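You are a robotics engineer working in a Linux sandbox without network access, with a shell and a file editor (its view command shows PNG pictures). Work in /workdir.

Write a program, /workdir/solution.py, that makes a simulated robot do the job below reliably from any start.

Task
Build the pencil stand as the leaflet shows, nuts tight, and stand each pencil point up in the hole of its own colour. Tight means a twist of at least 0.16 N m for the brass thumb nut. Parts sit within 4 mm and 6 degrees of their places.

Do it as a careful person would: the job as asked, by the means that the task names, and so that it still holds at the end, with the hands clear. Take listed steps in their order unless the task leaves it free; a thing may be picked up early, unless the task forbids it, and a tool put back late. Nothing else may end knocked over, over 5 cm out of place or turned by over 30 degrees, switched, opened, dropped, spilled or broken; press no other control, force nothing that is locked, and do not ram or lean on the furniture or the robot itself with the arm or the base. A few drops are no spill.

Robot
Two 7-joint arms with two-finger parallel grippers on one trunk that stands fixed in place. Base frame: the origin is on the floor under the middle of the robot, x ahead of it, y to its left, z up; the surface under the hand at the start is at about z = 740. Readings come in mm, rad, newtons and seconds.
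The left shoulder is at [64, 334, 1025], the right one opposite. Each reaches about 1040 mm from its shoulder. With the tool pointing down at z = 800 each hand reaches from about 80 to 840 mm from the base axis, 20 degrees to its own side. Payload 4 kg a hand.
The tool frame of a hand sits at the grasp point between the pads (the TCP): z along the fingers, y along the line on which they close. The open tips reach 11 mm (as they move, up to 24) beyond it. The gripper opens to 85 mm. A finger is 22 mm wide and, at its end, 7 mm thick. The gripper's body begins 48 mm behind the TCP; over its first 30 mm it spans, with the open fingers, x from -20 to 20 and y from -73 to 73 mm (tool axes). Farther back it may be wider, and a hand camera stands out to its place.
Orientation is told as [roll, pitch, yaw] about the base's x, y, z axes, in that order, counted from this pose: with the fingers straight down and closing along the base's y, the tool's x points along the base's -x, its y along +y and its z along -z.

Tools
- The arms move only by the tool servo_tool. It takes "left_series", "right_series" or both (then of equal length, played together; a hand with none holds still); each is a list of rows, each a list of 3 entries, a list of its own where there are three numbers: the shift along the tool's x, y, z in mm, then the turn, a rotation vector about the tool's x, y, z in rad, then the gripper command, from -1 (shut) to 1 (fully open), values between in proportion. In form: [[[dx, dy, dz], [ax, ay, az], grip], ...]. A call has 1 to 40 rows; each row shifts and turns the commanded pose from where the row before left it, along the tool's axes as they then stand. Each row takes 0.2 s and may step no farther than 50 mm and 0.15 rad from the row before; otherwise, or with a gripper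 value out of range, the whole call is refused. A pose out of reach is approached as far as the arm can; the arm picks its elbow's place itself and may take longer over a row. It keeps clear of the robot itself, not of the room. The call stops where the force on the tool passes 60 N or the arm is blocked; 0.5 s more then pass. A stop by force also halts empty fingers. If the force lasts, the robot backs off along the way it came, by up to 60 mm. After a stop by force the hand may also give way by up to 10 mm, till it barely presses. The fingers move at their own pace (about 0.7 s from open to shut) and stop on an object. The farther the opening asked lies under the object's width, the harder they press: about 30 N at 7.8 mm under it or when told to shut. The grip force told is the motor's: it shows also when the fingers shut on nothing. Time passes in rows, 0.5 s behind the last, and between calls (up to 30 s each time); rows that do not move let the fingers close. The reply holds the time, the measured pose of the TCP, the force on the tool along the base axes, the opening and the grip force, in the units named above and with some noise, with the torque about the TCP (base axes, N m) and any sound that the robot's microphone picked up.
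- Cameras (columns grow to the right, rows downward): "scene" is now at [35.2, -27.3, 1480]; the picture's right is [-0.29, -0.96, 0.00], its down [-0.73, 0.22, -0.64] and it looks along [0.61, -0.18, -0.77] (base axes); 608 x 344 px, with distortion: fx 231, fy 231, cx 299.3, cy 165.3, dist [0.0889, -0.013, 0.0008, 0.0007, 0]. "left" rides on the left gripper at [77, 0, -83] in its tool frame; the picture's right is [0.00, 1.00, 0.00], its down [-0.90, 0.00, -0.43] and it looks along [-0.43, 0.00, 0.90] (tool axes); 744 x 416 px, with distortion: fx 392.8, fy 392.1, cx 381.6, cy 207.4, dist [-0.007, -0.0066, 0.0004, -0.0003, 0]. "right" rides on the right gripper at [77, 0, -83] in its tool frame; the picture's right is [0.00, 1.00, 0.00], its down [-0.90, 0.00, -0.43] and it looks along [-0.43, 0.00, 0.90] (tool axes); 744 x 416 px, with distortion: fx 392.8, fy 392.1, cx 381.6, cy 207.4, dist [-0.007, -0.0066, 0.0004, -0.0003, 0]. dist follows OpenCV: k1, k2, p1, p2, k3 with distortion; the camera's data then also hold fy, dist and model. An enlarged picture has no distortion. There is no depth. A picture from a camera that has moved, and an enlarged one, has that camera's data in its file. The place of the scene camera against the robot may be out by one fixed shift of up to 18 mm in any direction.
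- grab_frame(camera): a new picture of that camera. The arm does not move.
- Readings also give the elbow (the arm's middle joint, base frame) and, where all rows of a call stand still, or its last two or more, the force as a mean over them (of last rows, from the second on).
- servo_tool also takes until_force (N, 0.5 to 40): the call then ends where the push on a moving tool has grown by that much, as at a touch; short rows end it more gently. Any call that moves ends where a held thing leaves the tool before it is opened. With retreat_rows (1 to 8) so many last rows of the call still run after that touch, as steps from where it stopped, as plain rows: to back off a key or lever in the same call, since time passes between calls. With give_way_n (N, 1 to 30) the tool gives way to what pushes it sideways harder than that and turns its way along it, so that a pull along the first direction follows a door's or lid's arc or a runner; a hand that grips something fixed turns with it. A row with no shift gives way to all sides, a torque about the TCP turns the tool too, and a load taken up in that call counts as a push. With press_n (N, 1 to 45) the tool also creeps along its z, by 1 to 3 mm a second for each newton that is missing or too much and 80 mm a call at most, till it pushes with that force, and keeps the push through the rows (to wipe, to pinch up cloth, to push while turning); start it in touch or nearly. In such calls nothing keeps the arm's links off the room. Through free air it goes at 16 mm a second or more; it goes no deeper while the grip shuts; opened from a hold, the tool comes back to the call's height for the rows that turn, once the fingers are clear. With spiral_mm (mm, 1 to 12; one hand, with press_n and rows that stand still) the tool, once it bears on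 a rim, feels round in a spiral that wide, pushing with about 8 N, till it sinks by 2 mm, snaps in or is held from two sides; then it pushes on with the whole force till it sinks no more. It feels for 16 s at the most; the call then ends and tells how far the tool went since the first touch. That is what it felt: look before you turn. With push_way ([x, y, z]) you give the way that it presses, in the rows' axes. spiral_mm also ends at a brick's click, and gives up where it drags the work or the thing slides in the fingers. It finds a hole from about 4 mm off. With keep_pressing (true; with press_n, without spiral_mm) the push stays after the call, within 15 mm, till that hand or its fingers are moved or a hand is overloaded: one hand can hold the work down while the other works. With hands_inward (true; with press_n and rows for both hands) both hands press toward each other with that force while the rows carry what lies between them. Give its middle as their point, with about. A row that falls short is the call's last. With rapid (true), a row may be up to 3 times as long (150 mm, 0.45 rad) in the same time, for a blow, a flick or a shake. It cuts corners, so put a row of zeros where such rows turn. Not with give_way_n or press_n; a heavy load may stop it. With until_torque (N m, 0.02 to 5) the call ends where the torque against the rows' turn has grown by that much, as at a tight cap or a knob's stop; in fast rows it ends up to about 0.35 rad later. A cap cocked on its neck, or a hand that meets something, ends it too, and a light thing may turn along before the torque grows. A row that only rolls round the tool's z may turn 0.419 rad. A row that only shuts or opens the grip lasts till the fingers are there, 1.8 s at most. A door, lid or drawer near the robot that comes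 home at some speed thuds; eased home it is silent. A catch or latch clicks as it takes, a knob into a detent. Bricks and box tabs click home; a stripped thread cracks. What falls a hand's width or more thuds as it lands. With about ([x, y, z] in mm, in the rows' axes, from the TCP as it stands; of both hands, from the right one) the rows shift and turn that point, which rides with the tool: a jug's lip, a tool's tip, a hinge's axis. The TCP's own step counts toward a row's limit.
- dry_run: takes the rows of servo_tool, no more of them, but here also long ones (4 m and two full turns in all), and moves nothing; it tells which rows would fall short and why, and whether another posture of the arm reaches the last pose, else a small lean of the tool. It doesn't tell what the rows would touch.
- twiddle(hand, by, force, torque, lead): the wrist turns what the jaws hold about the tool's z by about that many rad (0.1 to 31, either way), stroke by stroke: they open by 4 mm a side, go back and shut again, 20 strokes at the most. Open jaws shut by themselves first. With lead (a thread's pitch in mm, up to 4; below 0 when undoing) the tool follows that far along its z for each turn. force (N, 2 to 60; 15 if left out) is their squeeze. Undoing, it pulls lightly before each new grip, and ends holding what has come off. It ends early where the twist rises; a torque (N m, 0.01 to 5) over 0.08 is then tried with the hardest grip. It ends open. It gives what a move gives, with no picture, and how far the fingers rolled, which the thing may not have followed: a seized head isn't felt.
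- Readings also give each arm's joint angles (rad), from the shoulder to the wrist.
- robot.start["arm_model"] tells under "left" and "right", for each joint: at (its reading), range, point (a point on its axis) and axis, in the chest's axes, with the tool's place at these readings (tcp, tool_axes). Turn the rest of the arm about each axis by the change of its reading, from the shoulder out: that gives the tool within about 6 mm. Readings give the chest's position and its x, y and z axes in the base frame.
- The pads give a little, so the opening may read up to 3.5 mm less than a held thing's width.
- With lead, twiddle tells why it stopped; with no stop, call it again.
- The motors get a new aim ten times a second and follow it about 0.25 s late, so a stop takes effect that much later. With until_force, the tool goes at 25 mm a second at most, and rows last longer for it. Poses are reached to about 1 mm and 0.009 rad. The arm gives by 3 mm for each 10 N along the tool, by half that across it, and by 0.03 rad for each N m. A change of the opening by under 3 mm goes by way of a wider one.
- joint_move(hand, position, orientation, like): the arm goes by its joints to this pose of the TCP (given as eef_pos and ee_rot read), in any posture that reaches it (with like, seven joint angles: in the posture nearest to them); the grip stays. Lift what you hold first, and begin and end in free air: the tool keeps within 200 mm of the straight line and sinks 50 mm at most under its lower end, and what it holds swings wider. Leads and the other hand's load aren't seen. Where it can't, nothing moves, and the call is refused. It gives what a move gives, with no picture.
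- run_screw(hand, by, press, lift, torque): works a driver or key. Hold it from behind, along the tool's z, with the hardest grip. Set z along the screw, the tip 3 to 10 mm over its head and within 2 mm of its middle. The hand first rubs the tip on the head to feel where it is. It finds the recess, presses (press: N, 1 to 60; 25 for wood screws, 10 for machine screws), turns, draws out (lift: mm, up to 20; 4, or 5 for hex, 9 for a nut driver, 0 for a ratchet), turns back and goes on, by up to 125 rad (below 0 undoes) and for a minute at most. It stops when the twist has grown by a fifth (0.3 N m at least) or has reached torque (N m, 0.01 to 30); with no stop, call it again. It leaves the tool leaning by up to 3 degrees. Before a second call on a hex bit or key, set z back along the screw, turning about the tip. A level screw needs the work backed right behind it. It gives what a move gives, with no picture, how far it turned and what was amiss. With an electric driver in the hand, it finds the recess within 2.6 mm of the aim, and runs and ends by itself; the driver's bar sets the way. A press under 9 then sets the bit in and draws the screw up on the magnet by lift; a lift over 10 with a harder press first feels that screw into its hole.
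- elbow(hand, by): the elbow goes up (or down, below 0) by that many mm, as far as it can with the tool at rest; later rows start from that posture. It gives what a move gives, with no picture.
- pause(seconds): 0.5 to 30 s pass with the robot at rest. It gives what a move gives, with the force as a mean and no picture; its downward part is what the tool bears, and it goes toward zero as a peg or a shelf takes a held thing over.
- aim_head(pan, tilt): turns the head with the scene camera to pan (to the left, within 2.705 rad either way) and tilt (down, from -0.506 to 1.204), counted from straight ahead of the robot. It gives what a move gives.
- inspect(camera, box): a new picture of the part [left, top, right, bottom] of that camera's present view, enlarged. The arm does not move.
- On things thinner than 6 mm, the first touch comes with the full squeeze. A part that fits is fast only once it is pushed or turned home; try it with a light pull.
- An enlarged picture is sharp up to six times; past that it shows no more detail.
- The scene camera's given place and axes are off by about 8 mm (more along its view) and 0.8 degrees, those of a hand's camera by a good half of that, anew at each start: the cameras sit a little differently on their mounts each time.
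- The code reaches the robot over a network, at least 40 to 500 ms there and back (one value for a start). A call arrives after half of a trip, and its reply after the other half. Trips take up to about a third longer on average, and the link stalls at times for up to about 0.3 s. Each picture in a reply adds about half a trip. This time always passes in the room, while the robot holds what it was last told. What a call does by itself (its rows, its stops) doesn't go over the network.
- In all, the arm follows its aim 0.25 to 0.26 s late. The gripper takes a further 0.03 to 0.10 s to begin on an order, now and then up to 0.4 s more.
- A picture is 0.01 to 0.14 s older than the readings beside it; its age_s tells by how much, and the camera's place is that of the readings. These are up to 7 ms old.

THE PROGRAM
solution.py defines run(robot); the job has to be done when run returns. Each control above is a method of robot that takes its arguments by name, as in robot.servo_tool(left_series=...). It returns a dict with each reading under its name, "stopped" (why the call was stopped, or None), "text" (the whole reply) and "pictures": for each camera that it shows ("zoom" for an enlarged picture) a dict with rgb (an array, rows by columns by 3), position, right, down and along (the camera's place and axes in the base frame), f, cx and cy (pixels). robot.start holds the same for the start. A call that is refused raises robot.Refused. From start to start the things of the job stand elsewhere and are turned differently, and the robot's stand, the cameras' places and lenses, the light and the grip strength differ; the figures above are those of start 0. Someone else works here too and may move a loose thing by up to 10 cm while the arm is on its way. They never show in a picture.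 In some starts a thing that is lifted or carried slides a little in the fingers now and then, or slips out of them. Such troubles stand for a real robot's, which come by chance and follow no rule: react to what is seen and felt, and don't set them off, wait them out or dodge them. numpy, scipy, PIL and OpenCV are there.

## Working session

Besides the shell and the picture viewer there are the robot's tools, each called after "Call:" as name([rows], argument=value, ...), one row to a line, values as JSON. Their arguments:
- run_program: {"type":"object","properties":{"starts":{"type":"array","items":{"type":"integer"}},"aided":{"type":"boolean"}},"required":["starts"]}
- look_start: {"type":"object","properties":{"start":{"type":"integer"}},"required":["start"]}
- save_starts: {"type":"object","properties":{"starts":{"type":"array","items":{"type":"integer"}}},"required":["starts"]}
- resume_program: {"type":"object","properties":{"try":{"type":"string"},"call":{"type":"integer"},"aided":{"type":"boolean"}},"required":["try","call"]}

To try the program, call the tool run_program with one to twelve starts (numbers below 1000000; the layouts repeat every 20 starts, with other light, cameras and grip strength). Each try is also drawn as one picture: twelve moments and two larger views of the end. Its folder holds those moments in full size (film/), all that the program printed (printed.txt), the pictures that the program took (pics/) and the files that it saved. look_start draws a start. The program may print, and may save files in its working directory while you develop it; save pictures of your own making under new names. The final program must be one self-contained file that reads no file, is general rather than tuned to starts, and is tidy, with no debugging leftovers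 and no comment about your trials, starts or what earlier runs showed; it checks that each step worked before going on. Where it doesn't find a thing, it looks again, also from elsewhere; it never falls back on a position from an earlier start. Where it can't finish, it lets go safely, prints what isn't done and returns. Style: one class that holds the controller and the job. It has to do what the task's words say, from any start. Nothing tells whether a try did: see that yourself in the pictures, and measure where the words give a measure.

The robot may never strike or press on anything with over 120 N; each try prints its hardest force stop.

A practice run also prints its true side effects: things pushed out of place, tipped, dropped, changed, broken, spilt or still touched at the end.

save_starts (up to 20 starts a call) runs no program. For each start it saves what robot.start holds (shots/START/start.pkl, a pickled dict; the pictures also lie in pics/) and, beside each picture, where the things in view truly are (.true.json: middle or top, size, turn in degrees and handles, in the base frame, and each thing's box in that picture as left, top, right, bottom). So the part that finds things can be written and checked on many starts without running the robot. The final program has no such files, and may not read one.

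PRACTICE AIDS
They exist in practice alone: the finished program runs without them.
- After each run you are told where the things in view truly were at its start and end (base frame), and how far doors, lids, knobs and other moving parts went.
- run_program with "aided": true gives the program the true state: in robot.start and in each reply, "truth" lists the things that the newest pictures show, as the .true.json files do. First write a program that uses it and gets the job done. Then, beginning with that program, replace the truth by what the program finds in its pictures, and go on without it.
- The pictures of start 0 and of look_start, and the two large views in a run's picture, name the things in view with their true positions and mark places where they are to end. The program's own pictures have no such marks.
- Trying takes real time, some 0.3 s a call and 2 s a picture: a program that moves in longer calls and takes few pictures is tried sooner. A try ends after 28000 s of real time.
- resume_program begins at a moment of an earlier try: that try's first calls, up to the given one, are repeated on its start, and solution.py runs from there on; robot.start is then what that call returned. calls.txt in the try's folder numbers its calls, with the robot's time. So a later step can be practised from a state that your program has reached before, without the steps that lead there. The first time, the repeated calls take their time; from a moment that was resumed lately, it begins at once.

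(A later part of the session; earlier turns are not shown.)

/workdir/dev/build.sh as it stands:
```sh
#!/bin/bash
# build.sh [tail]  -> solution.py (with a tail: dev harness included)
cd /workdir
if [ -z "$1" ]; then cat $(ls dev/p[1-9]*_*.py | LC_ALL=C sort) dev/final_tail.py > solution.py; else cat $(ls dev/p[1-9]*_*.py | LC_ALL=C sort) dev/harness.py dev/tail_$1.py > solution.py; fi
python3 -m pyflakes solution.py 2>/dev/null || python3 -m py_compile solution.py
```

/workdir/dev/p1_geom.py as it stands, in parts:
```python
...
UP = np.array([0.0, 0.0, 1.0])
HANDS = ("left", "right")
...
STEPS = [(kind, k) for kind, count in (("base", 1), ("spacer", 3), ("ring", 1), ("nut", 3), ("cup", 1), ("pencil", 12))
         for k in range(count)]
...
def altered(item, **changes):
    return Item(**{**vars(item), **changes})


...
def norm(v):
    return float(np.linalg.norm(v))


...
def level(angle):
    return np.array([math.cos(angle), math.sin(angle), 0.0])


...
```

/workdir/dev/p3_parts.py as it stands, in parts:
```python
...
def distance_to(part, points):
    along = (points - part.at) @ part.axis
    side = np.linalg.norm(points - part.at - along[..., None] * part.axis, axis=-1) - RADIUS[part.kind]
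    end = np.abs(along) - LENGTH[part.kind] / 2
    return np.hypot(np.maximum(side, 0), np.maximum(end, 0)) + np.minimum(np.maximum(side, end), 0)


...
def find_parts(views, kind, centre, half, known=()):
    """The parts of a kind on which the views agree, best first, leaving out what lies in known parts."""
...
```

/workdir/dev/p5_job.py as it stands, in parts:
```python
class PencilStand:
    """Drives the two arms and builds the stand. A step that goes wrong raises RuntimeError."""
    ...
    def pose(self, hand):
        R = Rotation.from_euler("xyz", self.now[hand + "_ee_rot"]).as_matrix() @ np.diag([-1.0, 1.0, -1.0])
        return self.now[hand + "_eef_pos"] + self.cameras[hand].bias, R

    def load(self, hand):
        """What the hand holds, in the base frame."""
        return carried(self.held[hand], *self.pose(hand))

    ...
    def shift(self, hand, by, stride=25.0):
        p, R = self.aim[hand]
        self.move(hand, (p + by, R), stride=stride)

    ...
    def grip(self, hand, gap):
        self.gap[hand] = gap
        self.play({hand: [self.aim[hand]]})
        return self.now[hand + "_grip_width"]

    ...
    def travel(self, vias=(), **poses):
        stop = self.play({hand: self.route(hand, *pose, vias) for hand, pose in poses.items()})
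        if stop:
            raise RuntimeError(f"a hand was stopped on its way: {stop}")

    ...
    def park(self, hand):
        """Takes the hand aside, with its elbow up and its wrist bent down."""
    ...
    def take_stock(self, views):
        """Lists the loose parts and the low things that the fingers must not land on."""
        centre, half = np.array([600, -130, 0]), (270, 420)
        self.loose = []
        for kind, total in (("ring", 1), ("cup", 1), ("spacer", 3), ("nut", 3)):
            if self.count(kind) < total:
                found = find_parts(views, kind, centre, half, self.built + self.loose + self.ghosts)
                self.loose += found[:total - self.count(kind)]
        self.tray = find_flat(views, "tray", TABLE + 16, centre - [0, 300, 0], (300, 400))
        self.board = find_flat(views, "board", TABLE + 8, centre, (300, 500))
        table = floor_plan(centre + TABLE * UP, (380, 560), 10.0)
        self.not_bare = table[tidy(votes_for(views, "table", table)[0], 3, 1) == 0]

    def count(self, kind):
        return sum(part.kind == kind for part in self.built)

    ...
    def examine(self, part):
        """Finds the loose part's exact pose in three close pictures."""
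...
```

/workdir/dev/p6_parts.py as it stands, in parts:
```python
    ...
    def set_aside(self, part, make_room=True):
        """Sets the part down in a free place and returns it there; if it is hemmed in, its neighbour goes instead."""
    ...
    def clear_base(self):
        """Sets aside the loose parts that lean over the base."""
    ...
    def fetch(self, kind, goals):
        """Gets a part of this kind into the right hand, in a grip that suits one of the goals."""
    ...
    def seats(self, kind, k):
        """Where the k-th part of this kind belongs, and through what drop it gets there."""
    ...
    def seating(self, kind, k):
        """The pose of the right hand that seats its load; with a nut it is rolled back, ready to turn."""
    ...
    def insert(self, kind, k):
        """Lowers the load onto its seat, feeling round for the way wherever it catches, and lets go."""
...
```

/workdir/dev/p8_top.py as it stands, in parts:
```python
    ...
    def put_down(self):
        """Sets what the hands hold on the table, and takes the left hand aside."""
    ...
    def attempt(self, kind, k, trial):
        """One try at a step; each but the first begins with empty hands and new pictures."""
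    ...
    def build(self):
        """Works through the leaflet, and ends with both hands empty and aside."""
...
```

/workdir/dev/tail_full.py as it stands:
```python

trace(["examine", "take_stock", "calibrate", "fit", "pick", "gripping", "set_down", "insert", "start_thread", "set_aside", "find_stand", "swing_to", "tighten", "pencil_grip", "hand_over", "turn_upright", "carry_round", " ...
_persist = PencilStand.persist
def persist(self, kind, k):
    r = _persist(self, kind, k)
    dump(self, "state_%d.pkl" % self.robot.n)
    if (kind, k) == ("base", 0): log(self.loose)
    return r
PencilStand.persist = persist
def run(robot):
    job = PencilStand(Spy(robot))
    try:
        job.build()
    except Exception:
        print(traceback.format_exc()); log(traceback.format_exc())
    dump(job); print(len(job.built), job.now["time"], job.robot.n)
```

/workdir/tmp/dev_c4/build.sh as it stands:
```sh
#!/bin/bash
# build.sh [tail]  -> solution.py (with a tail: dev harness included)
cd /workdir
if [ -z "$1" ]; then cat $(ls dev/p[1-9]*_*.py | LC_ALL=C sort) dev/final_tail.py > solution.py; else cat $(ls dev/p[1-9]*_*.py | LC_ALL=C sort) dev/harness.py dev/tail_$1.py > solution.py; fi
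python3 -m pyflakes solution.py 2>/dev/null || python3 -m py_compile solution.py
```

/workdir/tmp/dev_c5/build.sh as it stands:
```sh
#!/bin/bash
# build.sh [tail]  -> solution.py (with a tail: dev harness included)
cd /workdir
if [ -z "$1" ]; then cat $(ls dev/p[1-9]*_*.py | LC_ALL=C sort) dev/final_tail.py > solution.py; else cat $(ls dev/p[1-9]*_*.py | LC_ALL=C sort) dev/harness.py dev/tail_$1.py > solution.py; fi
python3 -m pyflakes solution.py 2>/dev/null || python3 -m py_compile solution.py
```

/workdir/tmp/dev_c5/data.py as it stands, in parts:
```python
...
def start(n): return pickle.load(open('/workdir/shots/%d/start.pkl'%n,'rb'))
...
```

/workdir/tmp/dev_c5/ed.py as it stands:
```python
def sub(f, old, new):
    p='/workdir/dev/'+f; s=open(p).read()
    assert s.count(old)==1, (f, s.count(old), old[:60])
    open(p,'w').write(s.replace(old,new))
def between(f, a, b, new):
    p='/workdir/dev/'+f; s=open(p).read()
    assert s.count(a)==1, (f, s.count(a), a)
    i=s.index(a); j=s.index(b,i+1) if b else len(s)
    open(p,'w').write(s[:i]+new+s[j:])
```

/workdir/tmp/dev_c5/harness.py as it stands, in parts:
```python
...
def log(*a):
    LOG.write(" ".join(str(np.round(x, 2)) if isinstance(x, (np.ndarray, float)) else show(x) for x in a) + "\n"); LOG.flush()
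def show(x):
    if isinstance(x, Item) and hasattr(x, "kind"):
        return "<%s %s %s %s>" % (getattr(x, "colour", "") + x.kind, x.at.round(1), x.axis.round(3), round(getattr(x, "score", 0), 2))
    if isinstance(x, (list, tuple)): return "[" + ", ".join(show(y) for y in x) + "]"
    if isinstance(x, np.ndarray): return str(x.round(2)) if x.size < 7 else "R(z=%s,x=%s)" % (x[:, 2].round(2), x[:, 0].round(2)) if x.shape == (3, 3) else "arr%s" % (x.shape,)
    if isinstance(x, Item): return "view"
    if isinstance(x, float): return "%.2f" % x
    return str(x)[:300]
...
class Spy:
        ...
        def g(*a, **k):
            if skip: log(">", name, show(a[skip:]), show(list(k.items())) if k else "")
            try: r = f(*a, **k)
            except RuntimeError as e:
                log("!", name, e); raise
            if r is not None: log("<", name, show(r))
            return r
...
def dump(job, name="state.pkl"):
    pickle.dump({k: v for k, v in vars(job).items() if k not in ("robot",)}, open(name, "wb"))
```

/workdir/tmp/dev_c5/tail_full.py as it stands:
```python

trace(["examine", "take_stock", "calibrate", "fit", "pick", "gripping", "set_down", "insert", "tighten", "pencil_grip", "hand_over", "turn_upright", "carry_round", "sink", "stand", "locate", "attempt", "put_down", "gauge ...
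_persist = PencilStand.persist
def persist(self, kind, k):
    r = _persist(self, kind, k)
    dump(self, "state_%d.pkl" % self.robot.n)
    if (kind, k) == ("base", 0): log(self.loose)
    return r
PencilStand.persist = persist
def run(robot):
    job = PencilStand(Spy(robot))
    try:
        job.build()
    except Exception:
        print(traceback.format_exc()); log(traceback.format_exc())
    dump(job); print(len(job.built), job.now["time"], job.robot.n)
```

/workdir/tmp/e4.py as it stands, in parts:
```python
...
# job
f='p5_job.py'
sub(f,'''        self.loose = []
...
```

```bash
cd /workdir; cat > tmp/e5.py <<'E'
import sys; sys.path.insert(0,'dev')
from ed import *
sub('p5_job.py','''        self.loose = []
        for kind, total in (("ring", 1), ("cup", 1), ("spacer", 3), ("nut", 3)):
            if self.count(kind) < total:
                found = find_parts(views, kind, centre, half, self.built + self.loose + self.ghosts)
                self.loose += found[:total - self.count(kind)]
''','''        listed, self.loose = self.loose, []
        for kind, total in (("ring", 1), ("cup", 1), ("spacer", 3), ("nut", 3)):
            if self.count(kind) < total:
                found = find_parts(views, kind, centre, half, self.built + self.loose + self.ghosts)
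                found += [altered(part, score=0.28) for part in listed
                          if part.kind == kind and all(distance_to(other, part.at) > 10 for other in found)]
                self.loose += sorted(found, key=lambda part: -part.score)[:total - self.count(kind)]
''')
E
python3 tmp/e5.py
cat > dev/tail_resume.py <<'E'

exec(open("/workdir/dev/tail_full.py").read().split("def run(robot)")[0])
import glob, re, json
def restored(robot):
    key = "right p=%s" % robot.start["right_eef_pos"]; t = "t=%.1f " % robot.start["time"]
    for f in sorted(glob.glob("/workdir/runs/*/log.txt")):
        for l in open(f):
            if t in l and key in l:
                call, run = int(re.match(r"\s+#(\d+)", l)[1]), f[:-8]
                n = max(int(g.split("_")[-1][:-4]) for g in glob.glob(run + "/state_*.pkl") if int(g.split("_")[-1][:-4]) <= call)
                job = PencilStand.__new__(PencilStand)
                vars(job).update(ghosts=[], doubted=np.zeros(3))
                vars(job).update(pickle.load(open("%s/state_%d.pkl" % (run, n), "rb")))
                job.robot = Spy(robot); job.now = robot.start
                job.aim = {h: job.pose(h) for h in HANDS}; job.gap = {h: min(job.now[h + "_grip_width"], 85.0) for h in HANDS}
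                print("resumed", run, call, n)
                return job, n == call
def run(robot):
    job, clean = restored(robot)
    conf = json.load(open("/workdir/tmp/resume.json"))
    try:
        exec(conf.get("before", ""))
        steps = [s for s in STEPS[1:] if job.count(s[0]) <= s[1]][:conf.get("steps", 99)]
        if not clean or conf.get("retry"):
            job.loose = [p for p in job.loose if p.kind != steps[0][0]]
            first = job.attempt
            job.attempt = lambda kind, k, trial: first(kind, k, trial + ((kind, k) == steps[0]))
            globals()["dump"] = lambda job, name="state.pkl": pickle.dump({k: v for k, v in vars(job).items() if k not in ("robot", "attempt")}, open(name, "wb"))
        STEPS[:] = steps
        job.build()
    except Exception:
        print(traceback.format_exc()); log(traceback.format_exc())
    dump(job); print(len(job.built), job.now["time"], job.robot.n)
E
sed -i 's/"locate", "attempt"/"locate", "search", "attempt"/' dev/tail_full.py
echo '{"steps": 1}' > tmp/resume.json; dev/build.sh resume; sed -n 133,140p runs/020_start49/calls.txt | cut -c1-200; ls runs/020_start49
```

```text
133 458.7 s servo_tool
134 459.6 s servo_tool
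135 462.4 s servo_tool
136 463.7 s servo_tool
137 464.6 s servo_tool
138 469.2 s servo_tool
139 472.9 s servo_tool
140 473.1 s inspect
calls.txt
film
film.png
log.txt
pics
printed.txt
solution.py
state.pkl
state_123.pkl
state_22.pkl
state_302.pkl
state_41.pkl
state_58.pkl
state_75.pkl
state_93.pkl
```

Call:
resume_program(try="020_start49", call=136)

```text
start 49: the program crashed; ended at 337 s after 0 calls; force stops 0; side effects: none; picture: runs/021_start49/film.png
truly, at the start (base frame, mm): stone stand base middle [583.0, -191.0, 786.0], turned 15.0 degrees; walnut spacer middle [392.0, 19.0, 765.0], turned -147.0 degrees; walnut spacer middle [456.0, -161.0, 765.0], turned -34.0 degrees; walnut spacer middle [539.0, -34.0, 773.0], turned 103.0 degrees; colour wheel ring middle [577.0, 152.0, 764.0], turned -14.0 degrees; teal brush cup middle [711.0, -134.0, 782.0], turned -2.0 degrees; signal red pencil middle [638.0, -515.0, 760.0], turned -177.0 degrees; bright orange pencil middle [634.0, -390.0, 760.0], turned -177.0 degrees; canary yellow pencil middle [646.0, -590.0, 760.0], turned 3.0 degrees; meadow green pencil middle [634.0, -440.0, 760.0], turned -177.0 degrees; lake teal pencil middle [631.0, -340.0, 760.0], turned -177.0 degrees; true blue pencil middle [644.0, -540.0, 760.0], turned 3.0 degrees; royal purple pencil middle [636.0, -465.0, 760.0], turned -177.0 degrees; lotus pink pencil middle [645.0, -615.0, 760.0], turned -177.0 degrees; chalk white pencil middle [637.0, -415.0, 760.0], turned -177.0 degrees; mist grey pencil middle [641.0, -565.0, 760.0], turned -177.0 degrees
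truly, at the end (base frame, mm): stone stand base middle [554.0, -176.0, 786.0], turned 29.0 degrees; walnut spacer middle [521.0, -184.0, 791.0], turned -168.0 degrees; walnut spacer middle [564.0, -141.0, 791.0], turned -73.0 degrees; walnut spacer middle [579.0, -201.0, 791.0], turned 130.0 degrees; colour wheel ring middle [576.0, 152.0, 764.0], turned -14.0 degrees; teal brush cup middle [711.0, -134.0, 782.0], turned -2.0 degrees; signal red pencil middle [638.0, -515.0, 760.0], turned -177.0 degrees; bright orange pencil middle [634.0, -390.0, 760.0], turned -177.0 degrees; canary yellow pencil middle [646.0, -590.0, 760.0], turned 3.0 degrees; meadow green pencil middle [634.0, -440.0, 760.0], turned -177.0 degrees; lake teal pencil middle [631.0, -340.0, 760.0], turned -177.0 degrees; true blue pencil middle [644.0, -540.0, 760.0], turned 3.0 degrees; royal purple pencil middle [636.0, -465.0, 760.0], turned -177.0 degrees; chalk white pencil middle [637.0, -415.0, 760.0], turned -177.0 degrees; mist grey pencil middle [641.0, -565.0, 760.0], turned -177.0 degrees; coal black pencil middle [639.0, -490.0, 760.0], turned 3.0 degrees
Traceback (most recent call last):
  File "solution.py", line 1793, in run
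    job, clean = restored(robot)
    ^^^^^^^^^^
TypeError: cannot unpack non-iterable NoneType object
```

```bash
cd /workdir; cat > dev/tail_flip.py <<'E'

exec(open("/workdir/dev/tail_full.py").read().split("def run(robot)")[0])
def retry(job, kind, k):
    job.felt, job.ghosts = np.zeros((0, 3)), []
    for trial in range(1, 6):
        try:
            job.attempt(kind, k, trial); print("done", kind, trial); return True
        except RuntimeError as e: print("Trouble", kind, e)
def run(robot):
    global collar_down
    job = PencilStand(Spy(robot)); rng = np.random.default_rng(int(abs(robot.start["right_eef_pos"][0]) * 10))
    try:
        job.persist("base", 0); job.clear_base()
        print("stock", [p.kind for p in job.loose])
        try:
            honest = collar_down
            nut = min([p for p in job.loose if p.kind == "nut"], key=lambda p: norm(p.at - job.base[:3]))
            collar_down = lambda v, n: altered(n, axis=-honest(v, n).axis)
            for _ in range(4):
                job.examine(nut); print("lie", show(nut))
                if nut.axis[2] > 0.9: break
                nut = job.set_aside(nut)
            collar_down = honest
            for _ in range(5):
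                job.examine(nut); print("true", show(nut))
                if nut.axis[2] > 0.9: break
                nut = job.set_aside(nut)
        except RuntimeError as e:
            print("flip trouble", e); collar_down = honest; job.put_down()
        for k in range(3): job.persist("spacer", k)
        job.fetch("ring", job.seats("ring", 0))
        p, R, goal = job.seating("ring", 0)
        off = rng.uniform(40, 110) * level(rng.uniform(0.5, 2.6)); print("drop at", off.round())
        job.travel(right=(p + off + 30 * UP, R)); job.held["right"] = None; job.grip("right", 66.0); job.shift("right", 40 * UP)
        retry(job, "ring", 0)
        job.park("right")
    except Exception:
        print(traceback.format_exc()); log(traceback.format_exc())
    dump(job); print(len(job.built), job.now["time"], job.robot.n)
E
dev/build.sh flip
```

```text
(no output)
```

Call:
run_program(starts=[0,1,3,9,12,14])

```text
start 0: the program ran to its end; ended at 624 s after 250 calls; force stops 0; side effects: none; picture: runs/022_start0/film.png
truly, at the start (base frame, mm): stone stand base middle [612.0, -211.0, 786.0], turned -90.0 degrees; walnut spacer middle [656.0, 45.0, 773.0], turned 45.0 degrees; walnut spacer middle [766.0, -34.0, 765.0], turned -28.0 degrees; walnut spacer middle [650.0, -94.0, 765.0], turned -180.0 degrees; colour wheel ring middle [630.0, 168.0, 764.0], turned -15.0 degrees; teal brush cup middle [796.0, 99.0, 782.0], turned 91.0 degrees; signal red pencil middle [681.0, -507.0, 760.0], turned 175.0 degrees; bright orange pencil middle [694.0, -383.0, 760.0], turned 175.0 degrees; canary yellow pencil middle [679.0, -582.0, 760.0], turned -5.0 degrees; meadow green pencil middle [688.0, -433.0, 760.0], turned 175.0 degrees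; lake teal pencil middle [699.0, -333.0, 760.0], turned 175.0 degrees; true blue pencil middle [683.0, -533.0, 760.0], turned -5.0 degrees; royal purple pencil middle [686.0, -458.0, 760.0], turned 175.0 degrees; lotus pink pencil middle [675.0, -607.0, 760.0], turned 175.0 degrees; chalk white pencil middle [694.0, -408.0, 760.0], turned 175.0 degrees; mist grey pencil middle [677.0, -557.0, 760.0], turned 175.0 degrees
truly, at the end (base frame, mm): stone stand base middle [613.0, -211.0, 786.0], turned -90.0 degrees; walnut spacer middle [622.0, -176.0, 791.0], turned 42.0 degrees; walnut spacer middle [578.0, -220.0, 791.0], turned -57.0 degrees; walnut spacer middle [638.0, -236.0, 791.0], turned 168.0 degrees; colour wheel ring middle [612.0, -210.0, 820.0], turned 30.0 degrees; teal brush cup middle [796.0, 99.0, 782.0], turned 91.0 degrees; signal red pencil middle [681.0, -507.0, 760.0], turned 175.0 degrees; bright orange pencil middle [694.0, -383.0, 760.0], turned 175.0 degrees; canary yellow pencil middle [679.0, -582.0, 760.0], turned -5.0 degrees; meadow green pencil middle [688.0, -433.0, 760.0], turned 175.0 degrees; lake teal pencil middle [699.0, -333.0, 760.0], turned 175.0 degrees; true blue pencil middle [683.0, -533.0, 760.0], turned -5.0 degrees; royal purple pencil middle [686.0, -458.0, 760.0], turned 175.0 degrees; lotus pink pencil middle [675.0, -607.0, 760.0], turned 175.0 degrees; chalk white pencil middle [694.0, -408.0, 760.0], turned 175.0 degrees; mist grey pencil middle [677.0, -557.0, 760.0], turned 175.0 degrees
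stock ['ring', 'cup', 'spacer', 'spacer', 'spacer', 'nut', 'nut', 'nut']
lie <nut [ 494.  -163.9  750. ] [-0.  0. -1.] 0.47>
lie <nut [450.7  22.1 752.5] [ 0.668 -0.744 -0.   ] 0.75>
lie <nut [447.   18.8 746.2] [0. 0. 1.] 0.77>
true <nut [447.1  18.9 746. ] [-0. -0. -1.] 0.81>
flip trouble a hand was stopped on its way: right hand out of reach, approached as far as the arm can
Trouble with spacer 1: a hand was stopped on its way: right hand out of reach, approached as far as the arm can.
drop at [-31.  53.   0.]
done ring 1
8 623.5 250

start 1: the program ran to its end; ended at 516 s after 235 calls; force stops 0; side effects: none; picture: runs/022_start1/film.png
truly, at the start (base frame, mm): stone stand base middle [649.0, -204.0, 786.0], turned 175.0 degrees; walnut spacer middle [471.0, -41.0, 748.0], turned -80.0 degrees; walnut spacer middle [549.0, 1.0, 773.0], turned -136.0 degrees; walnut spacer middle [579.0, -69.0, 773.0], turned -17.0 degrees; colour wheel ring middle [589.0, 161.0, 764.0], turned -15.0 degrees; teal brush cup middle [433.0, 80.0, 782.0], turned -147.0 degrees; signal red pencil middle [599.0, -525.0, 760.0], turned 178.0 degrees; bright orange pencil middle [606.0, -400.0, 760.0], turned 178.0 degrees; canary yellow pencil middle [601.0, -600.0, 760.0], turned -2.0 degrees; meadow green pencil middle [602.0, -450.0, 760.0], turned 178.0 degrees; lake teal pencil middle [607.0, -350.0, 760.0], turned 178.0 degrees; true blue pencil middle [603.0, -550.0, 760.0], turned -2.0 degrees; royal purple pencil middle [601.0, -475.0, 760.0], turned 178.0 degrees; lotus pink pencil middle [598.0, -625.0, 760.0], turned 178.0 degrees; chalk white pencil middle [607.0, -425.0, 760.0], turned 178.0 degrees; mist grey pencil middle [598.0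, -575.0, 760.0], turned 178.0 degrees
truly, at the end (base frame, mm): stone stand base middle [649.0, -205.0, 786.0], turned 175.0 degrees; walnut spacer middle [642.0, -170.0, 791.0], turned 154.0 degrees; walnut spacer middle [622.0, -227.0, 791.0], turned -166.0 degrees; walnut spacer middle [683.0, -216.0, 791.0], turned 2.0 degrees; colour wheel ring middle [650.0, -204.0, 820.0], turned 56.0 degrees; teal brush cup middle [433.0, 80.0, 782.0], turned -147.0 degrees; signal red pencil middle [599.0, -525.0, 760.0], turned 178.0 degrees; bright orange pencil middle [606.0, -400.0, 760.0], turned 178.0 degrees; canary yellow pencil middle [601.0, -600.0, 760.0], turned -2.0 degrees; meadow green pencil middle [602.0, -450.0, 760.0], turned 178.0 degrees; lake teal pencil middle [607.0, -350.0, 760.0], turned 178.0 degrees; true blue pencil middle [603.0, -550.0, 760.0], turned -2.0 degrees; royal purple pencil middle [601.0, -475.0, 760.0], turned 178.0 degrees; lotus pink pencil middle [598.0, -625.0, 760.0], turned 178.0 degrees; chalk white pencil middle [607.0, -425.0, 760.0], turned 178.0 degrees; mist grey pencil middle [598.0, -575.0, 760.0], turned 178.0 degrees
stock ['ring', 'cup', 'spacer', 'spacer', 'spacer', 'nut', 'nut', 'nut']
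lie <nut [669.8 -84.2 751.9] [ 0.02   0.242 -0.97 ] 0.66>
lie <nut [345.3  16.4 752.4] [-0.809  0.588  0.003] 0.89>
flip trouble the nut cannot be set down in this grip
Trouble with spacer 3: the spacer has moved.
drop at [-31.  53.   0.]
done ring 1
8 515.7 235

start 3: the program ran to its end; ended at 100 s after 38 calls; force stops 0; side effects: stand nut1 is still touched; picture: runs/022_start3/film.png
truly, at the start (base frame, mm): stone stand base middle [507.0, -203.0, 786.0], turned -177.0 degrees; walnut spacer middle [715.0, 103.0, 765.0], turned -39.0 degrees; walnut spacer middle [717.0, -19.0, 765.0], turned 72.0 degrees; walnut spacer middle [552.0, 34.0, 773.0], turned 19.0 degrees; colour wheel ring middle [589.0, 155.0, 764.0], turned -19.0 degrees; teal brush cup middle [636.0, -140.0, 782.0], turned -97.0 degrees; signal red pencil middle [596.0, -495.0, 760.0], turned 179.0 degrees; bright orange pencil middle [600.0, -370.0, 760.0], turned 179.0 degrees; canary yellow pencil middle [599.0, -570.0, 760.0], turned -1.0 degrees; meadow green pencil middle [597.0, -420.0, 760.0], turned 179.0 degrees; lake teal pencil middle [600.0, -320.0, 760.0], turned 179.0 degrees; true blue pencil middle [600.0, -520.0, 760.0], turned -1.0 degrees; royal purple pencil middle [597.0, -445.0, 760.0], turned 179.0 degrees; lotus pink pencil middle [597.0, -595.0, 760.0], turned 179.0 degrees; chalk white pencil middle [601.0, -395.0, 760.0], turned 179.0 degrees; mist grey pencil middle [595.0, -545.0, 760.0], turned 179.0 degrees
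truly, at the end (base frame, mm): stone stand base middle [507.0, -203.0, 786.0], turned -177.0 degrees; walnut spacer middle [715.0, 103.0, 765.0], turned -39.0 degrees; walnut spacer middle [717.0, -19.0, 765.0], turned 72.0 degrees; walnut spacer middle [552.0, 34.0, 773.0], turned 19.0 degrees; colour wheel ring middle [589.0, 155.0, 764.0], turned -19.0 degrees; teal brush cup middle [636.0, -140.0, 782.0], turned -97.0 degrees; bright orange pencil middle [600.0, -370.0, 760.0], turned 179.0 degrees; canary yellow pencil middle [599.0, -570.0, 760.0], turned -1.0 degrees; meadow green pencil middle [597.0, -420.0, 760.0], turned 179.0 degrees; lake teal pencil middle [600.0, -320.0, 760.0], turned 179.0 degrees; true blue pencil middle [600.0, -520.0, 760.0], turned -1.0 degrees; royal purple pencil middle [597.0, -445.0, 760.0], turned 179.0 degrees; lotus pink pencil middle [597.0, -595.0, 760.0], turned 179.0 degrees; chalk white pencil middle [601.0, -395.0, 760.0], turned 179.0 degrees; mist grey pencil middle [595.0, -545.0, 760.0], turned 179.0 degrees; coal black pencil middle [598.0, -470.0, 760.0], turned -1.0 degrees
stock ['ring', 'cup', 'spacer', 'spacer', 'spacer', 'nut', 'nut', 'nut']
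lie <nut [434.8 -67.7 750.2] [ 0. -0. -1.] 0.54>
flip trouble the nut cannot be set down in this grip
Traceback (most recent call last):
  File "solution.py", line 1796, in run
    nut = job.set_aside(nut)
  File "solution.py", line 1765, in g
    try: r = f(*a, **k)
             ~^^^^^^^^^
  File "solution.py", line 1358, in set_aside
    return self.set_down(rests)
           ~~~~~~~~~~~~~^^^^^^^
  File "solution.py", line 1765, in g
    try: r = f(*a, **k)
             ~^^^^^^^^^
  File "solution.py", line 1341, in set_down
    raise RuntimeError(f"the {self.held['right'].kind} cannot be set down in this grip")
RuntimeError: the nut cannot be set down in this grip

During handling of the above exception, another exception occurred:

Traceback (most recent call last):
  File "solution.py", line 1803, in run
    print("flip trouble", e); collar_down = honest; job.put_down()
                                                    ~~~~~~~~~~~~^^
  File "solution.py", line 1765, in g
    try: r = f(*a, **k)
             ~^^^^^^^^^
  File "solution.py", line 1672, in put_down
    self.set_down(sum(self.rests_for(self.load("right")), []))
    ~~~~~~~~~~~~~^^^^^^^^^^^^^^^^^^^^^^^^^^^^^^^^^^^^^^^^^^^^^
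  File "solution.py", line 1765, in g
    try: r = f(*a, **k)
             ~^^^^^^^^^
  File "solution.py", line 1341, in set_down
    raise RuntimeError(f"the {self.held['right'].kind} cannot be set down in this grip")
RuntimeError: the nut cannot be set down in this grip

4 100.0 38

start 9: the program ran to its end; ended at 1362 s after 614 calls; force stops 0; side effects: none; picture: runs/022_start9/film.png
truly, at the start (base frame, mm): stone stand base middle [583.0, -191.0, 786.0], turned 15.0 degrees; walnut spacer middle [392.0, 19.0, 765.0], turned -147.0 degrees; walnut spacer middle [456.0, -161.0, 765.0], turned -34.0 degrees; walnut spacer middle [539.0, -34.0, 773.0], turned 103.0 degrees; colour wheel ring middle [577.0, 152.0, 764.0], turned -14.0 degrees; teal brush cup middle [711.0, -134.0, 782.0], turned -2.0 degrees; signal red pencil middle [638.0, -515.0, 760.0], turned -177.0 degrees; bright orange pencil middle [634.0, -390.0, 760.0], turned -177.0 degrees; canary yellow pencil middle [646.0, -590.0, 760.0], turned 3.0 degrees; meadow green pencil middle [634.0, -440.0, 760.0], turned -177.0 degrees; lake teal pencil middle [631.0, -340.0, 760.0], turned -177.0 degrees; true blue pencil middle [644.0, -540.0, 760.0], turned 3.0 degrees; royal purple pencil middle [636.0, -465.0, 760.0], turned -177.0 degrees; lotus pink pencil middle [645.0, -615.0, 760.0], turned -177.0 degrees; chalk white pencil middle [637.0, -415.0, 760.0], turned -177.0 degrees; mist grey pencil middle [641.0, -565.0, 760.0], turned -177.0 degrees
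truly, at the end (base frame, mm): stone stand base middle [583.0, -191.0, 786.0], turned 15.0 degrees; walnut spacer middle [547.0, -191.0, 791.0], turned 175.0 degrees; walnut spacer middle [600.0, -161.0, 791.0], turned -46.0 degrees; walnut spacer middle [600.0, -223.0, 791.0], turned 87.0 degrees; colour wheel ring middle [627.0, -143.0, 798.0], turned -37.0 degrees; teal brush cup middle [711.0, -134.0, 782.0], turned -3.0 degrees; signal red pencil middle [638.0, -515.0, 760.0], turned -177.0 degrees; bright orange pencil middle [634.0, -390.0, 760.0], turned -177.0 degrees; canary yellow pencil middle [646.0, -590.0, 760.0], turned 3.0 degrees; meadow green pencil middle [634.0, -440.0, 760.0], turned -177.0 degrees; lake teal pencil middle [631.0, -340.0, 760.0], turned -177.0 degrees; true blue pencil middle [644.0, -540.0, 760.0], turned 3.0 degrees; royal purple pencil middle [636.0, -465.0, 760.0], turned -177.0 degrees; lotus pink pencil middle [645.0, -615.0, 760.0], turned -177.0 degrees; chalk white pencil middle [637.0, -415.0, 760.0], turned -177.0 degrees; mist grey pencil middle [641.0, -565.0, 760.0], turned -177.0 degrees
stock ['ring', 'cup', 'spacer', 'spacer', 'spacer', 'nut', 'nut', 'nut']
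lie <nut [ 424.1 -207.   750.1] [ 0. -0. -1.] 0.48>
lie <nut [390.  -83.1 752.5] [-0.377 -0.926  0.034] 0.83>
lie <nut [390.7 -82.8 752.3] [-0.99  -0.141  0.011] 0>
lie <nut [391.4 -81.2 752.4] [-0.394 -0.919  0.022] 0>
true <nut [392.2 -82.8 752.4] [ 0.989  0.149 -0.015] 0.86>
true <nut [390.1 -81.3 752.3] [ 0.592 -0.806 -0.007] 0.89>
flip trouble the nut cannot be set down in this grip
drop at [39. 61.  0.]
Trouble ring no ring is to be seen
Trouble ring no ring is to be seen
Trouble ring no ring is to be seen
Trouble ring no ring is to be seen
Trouble ring no ring is to be seen
7 1361.7 614

start 12: the program ran to its end; ended at 1373 s after 597 calls; force stops 0; side effects: none; picture: runs/022_start12/film.png
truly, at the start (base frame, mm): stone stand base middle [557.0, -196.0, 786.0], turned -93.0 degrees; walnut spacer middle [522.0, -93.0, 765.0], turned -114.0 degrees; walnut spacer middle [443.0, -33.0, 765.0], turned 152.0 degrees; walnut spacer middle [443.0, 115.0, 765.0], turned 24.0 degrees; colour wheel ring middle [588.0, 160.0, 764.0], turned -15.0 degrees; teal brush cup middle [697.0, -134.0, 782.0], turned 124.0 degrees; signal red pencil middle [593.0, -520.0, 760.0], turned -179.0 degrees; bright orange pencil middle [592.0, -395.0, 760.0], turned -179.0 degrees; canary yellow pencil middle [599.0, -595.0, 760.0], turned 1.0 degrees; meadow green pencil middle [591.0, -445.0, 760.0], turned -179.0 degrees; lake teal pencil middle [590.0, -345.0, 760.0], turned -179.0 degrees; true blue pencil middle [597.0, -545.0, 760.0], turned 1.0 degrees; royal purple pencil middle [591.0, -470.0, 760.0], turned -179.0 degrees; lotus pink pencil middle [597.0, -620.0, 760.0], turned -179.0 degrees; chalk white pencil middle [594.0, -420.0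, 760.0], turned -179.0 degrees; mist grey pencil middle [594.0, -570.0, 760.0], turned -179.0 degrees
truly, at the end (base frame, mm): stone stand base middle [557.0, -196.0, 786.0], turned -93.0 degrees; walnut spacer middle [568.0, -162.0, 791.0], turned -130.0 degrees; walnut spacer middle [581.0, -223.0, 791.0], turned 122.0 degrees; walnut spacer middle [522.0, -203.0, 791.0], turned -4.0 degrees; colour wheel ring middle [596.0, -141.0, 797.0], turned 24.0 degrees; teal brush cup middle [697.0, -134.0, 782.0], turned 124.0 degrees; signal red pencil middle [593.0, -520.0, 760.0], turned -179.0 degrees; bright orange pencil middle [592.0, -395.0, 760.0], turned -179.0 degrees; canary yellow pencil middle [599.0, -595.0, 760.0], turned 1.0 degrees; meadow green pencil middle [591.0, -445.0, 760.0], turned -179.0 degrees; lake teal pencil middle [590.0, -345.0, 760.0], turned -179.0 degrees; true blue pencil middle [597.0, -545.0, 760.0], turned 1.0 degrees; royal purple pencil middle [591.0, -470.0, 760.0], turned -179.0 degrees; lotus pink pencil middle [597.0, -620.0, 760.0], turned -179.0 degrees; chalk white pencil middle [594.0, -420.0, 760.0], turned -179.0 degrees; mist grey pencil middle [594.0, -570.0, 760.0], turned -179.0 degrees
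stock ['ring', 'cup', 'spacer', 'spacer', 'spacer', 'nut', 'nut', 'nut']
lie <nut [ 688.7 -199.7  749.4] [ 0. -0. -1.] 0.81>
flip trouble the right hand was stopped: right hand out of reach, approached as far as the arm can
Trouble with spacer 1: a hand was stopped on its way: right hand out of reach, approached as far as the arm can.
drop at [43. 55.  0.]
Trouble ring no ring is to be seen
Trouble ring no ring is to be seen
Trouble ring no ring is to be seen
Trouble ring no ring is to be seen
Trouble ring no ring is to be seen
7 1372.6 596

start 14: the program ran to its end; ended at 109 s after 40 calls; force stops 0; side effects: stand nut2 is still touched; picture: runs/022_start14/film.png
truly, at the start (base frame, mm): stone stand base middle [502.0, -199.0, 786.0], turned 86.0 degrees; walnut spacer middle [494.0, 117.0, 765.0], turned 86.0 degrees; walnut spacer middle [446.0, 25.0, 765.0], turned 159.0 degrees; walnut spacer middle [633.0, -198.0, 765.0], turned 161.0 degrees; colour wheel ring middle [638.0, 160.0, 764.0], turned -15.0 degrees; teal brush cup middle [768.0, -179.0, 782.0], turned 2.0 degrees; signal red pencil middle [677.0, -530.0, 760.0], turned -177.0 degrees; bright orange pencil middle [672.0, -405.0, 760.0], turned -177.0 degrees; canary yellow pencil middle [685.0, -604.0, 760.0], turned 3.0 degrees; meadow green pencil middle [673.0, -455.0, 760.0], turned -177.0 degrees; lake teal pencil middle [669.0, -355.0, 760.0], turned -177.0 degrees; true blue pencil middle [683.0, -555.0, 760.0], turned 3.0 degrees; royal purple pencil middle [674.0, -480.0, 760.0], turned -177.0 degrees; lotus pink pencil middle [685.0, -630.0, 760.0], turned -177.0 degrees; chalk white pencil middle [675.0, -430.0, 760.0], turned -177.0 degrees;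 mist grey pencil middle [680.0, -580.0, 760.0], turned -177.0 degrees
truly, at the end (base frame, mm): stone stand base middle [502.0, -199.0, 786.0], turned 86.0 degrees; walnut spacer middle [494.0, 117.0, 765.0], turned 86.0 degrees; walnut spacer middle [446.0, 25.0, 765.0], turned 159.0 degrees; walnut spacer middle [633.0, -198.0, 765.0], turned 161.0 degrees; colour wheel ring middle [638.0, 160.0, 764.0], turned -15.0 degrees; teal brush cup middle [768.0, -179.0, 782.0], turned 2.0 degrees; signal red pencil middle [677.0, -530.0, 760.0], turned -177.0 degrees; bright orange pencil middle [672.0, -405.0, 760.0], turned -177.0 degrees; canary yellow pencil middle [685.0, -604.0, 760.0], turned 3.0 degrees; meadow green pencil middle [673.0, -455.0, 760.0], turned -177.0 degrees; lake teal pencil middle [669.0, -355.0, 760.0], turned -177.0 degrees; true blue pencil middle [683.0, -555.0, 760.0], turned 3.0 degrees; royal purple pencil middle [674.0, -480.0, 760.0], turned -177.0 degrees; lotus pink pencil middle [685.0, -630.0, 760.0], turned -177.0 degrees; chalk white pencil middle [675.0, -430.0, 760.0], turned -177.0 degrees; mist grey pencil middle [680.0, -580.0, 760.0], turned -177.0 degrees
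stock ['ring', 'cup', 'spacer', 'spacer', 'spacer', 'nut', 'nut', 'nut']
lie <nut [504.3 -40.9 749.9] [-0.  0. -1.] 0.82>
flip trouble a hand was stopped on its way: right hand out of reach, approached as far as the arm can
Traceback (most recent call last):
  File "solution.py", line 1796, in run
    nut = job.set_aside(nut)
  File "solution.py", line 1765, in g
    try: r = f(*a, **k)
             ~^^^^^^^^^
  File "solution.py", line 1358, in set_aside
    return self.set_down(rests)
           ~~~~~~~~~~~~~^^^^^^^
  File "solution.py", line 1765, in g
    try: r = f(*a, **k)
             ~^^^^^^^^^
  File "solution.py", line 1343, in set_down
    self.travel(right=(p + 40 * UP, R))
    ~~~~~~~~~~~^^^^^^^^^^^^^^^^^^^^^^^^
  File "solution.py", line 1020, in travel
    raise RuntimeError(f"a hand was stopped on its way: {stop}")
RuntimeError: a hand was stopped on its way: right hand out of reach, approached as far as the arm can

During handling of the above exception, another exception occurred:

Traceback (most recent call last):
  File "solution.py", line 1803, in run
    print("flip trouble", e); collar_down = honest; job.put_down()
                                                    ~~~~~~~~~~~~^^
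  File "solution.py", line 1765, in g
    try: r = f(*a, **k)
             ~^^^^^^^^^
  File "solution.py", line 1672, in put_down
    self.set_down(sum(self.rests_for(self.load("right")), []))
    ~~~~~~~~~~~~~^^^^^^^^^^^^^^^^^^^^^^^^^^^^^^^^^^^^^^^^^^^^^
  File "solution.py", line 1765, in g
    try: r = f(*a, **k)
             ~^^^^^^^^^
  File "solution.py", line 1343, in set_down
    self.travel(right=(p + 40 * UP, R))
    ~~~~~~~~~~~^^^^^^^^^^^^^^^^^^^^^^^^
  File "solution.py", line 1020, in travel
    raise RuntimeError(f"a hand was stopped on its way: {stop}")
RuntimeError: a hand was stopped on its way: right hand out of reach, approached as far as the arm can

4 108.6 40
```

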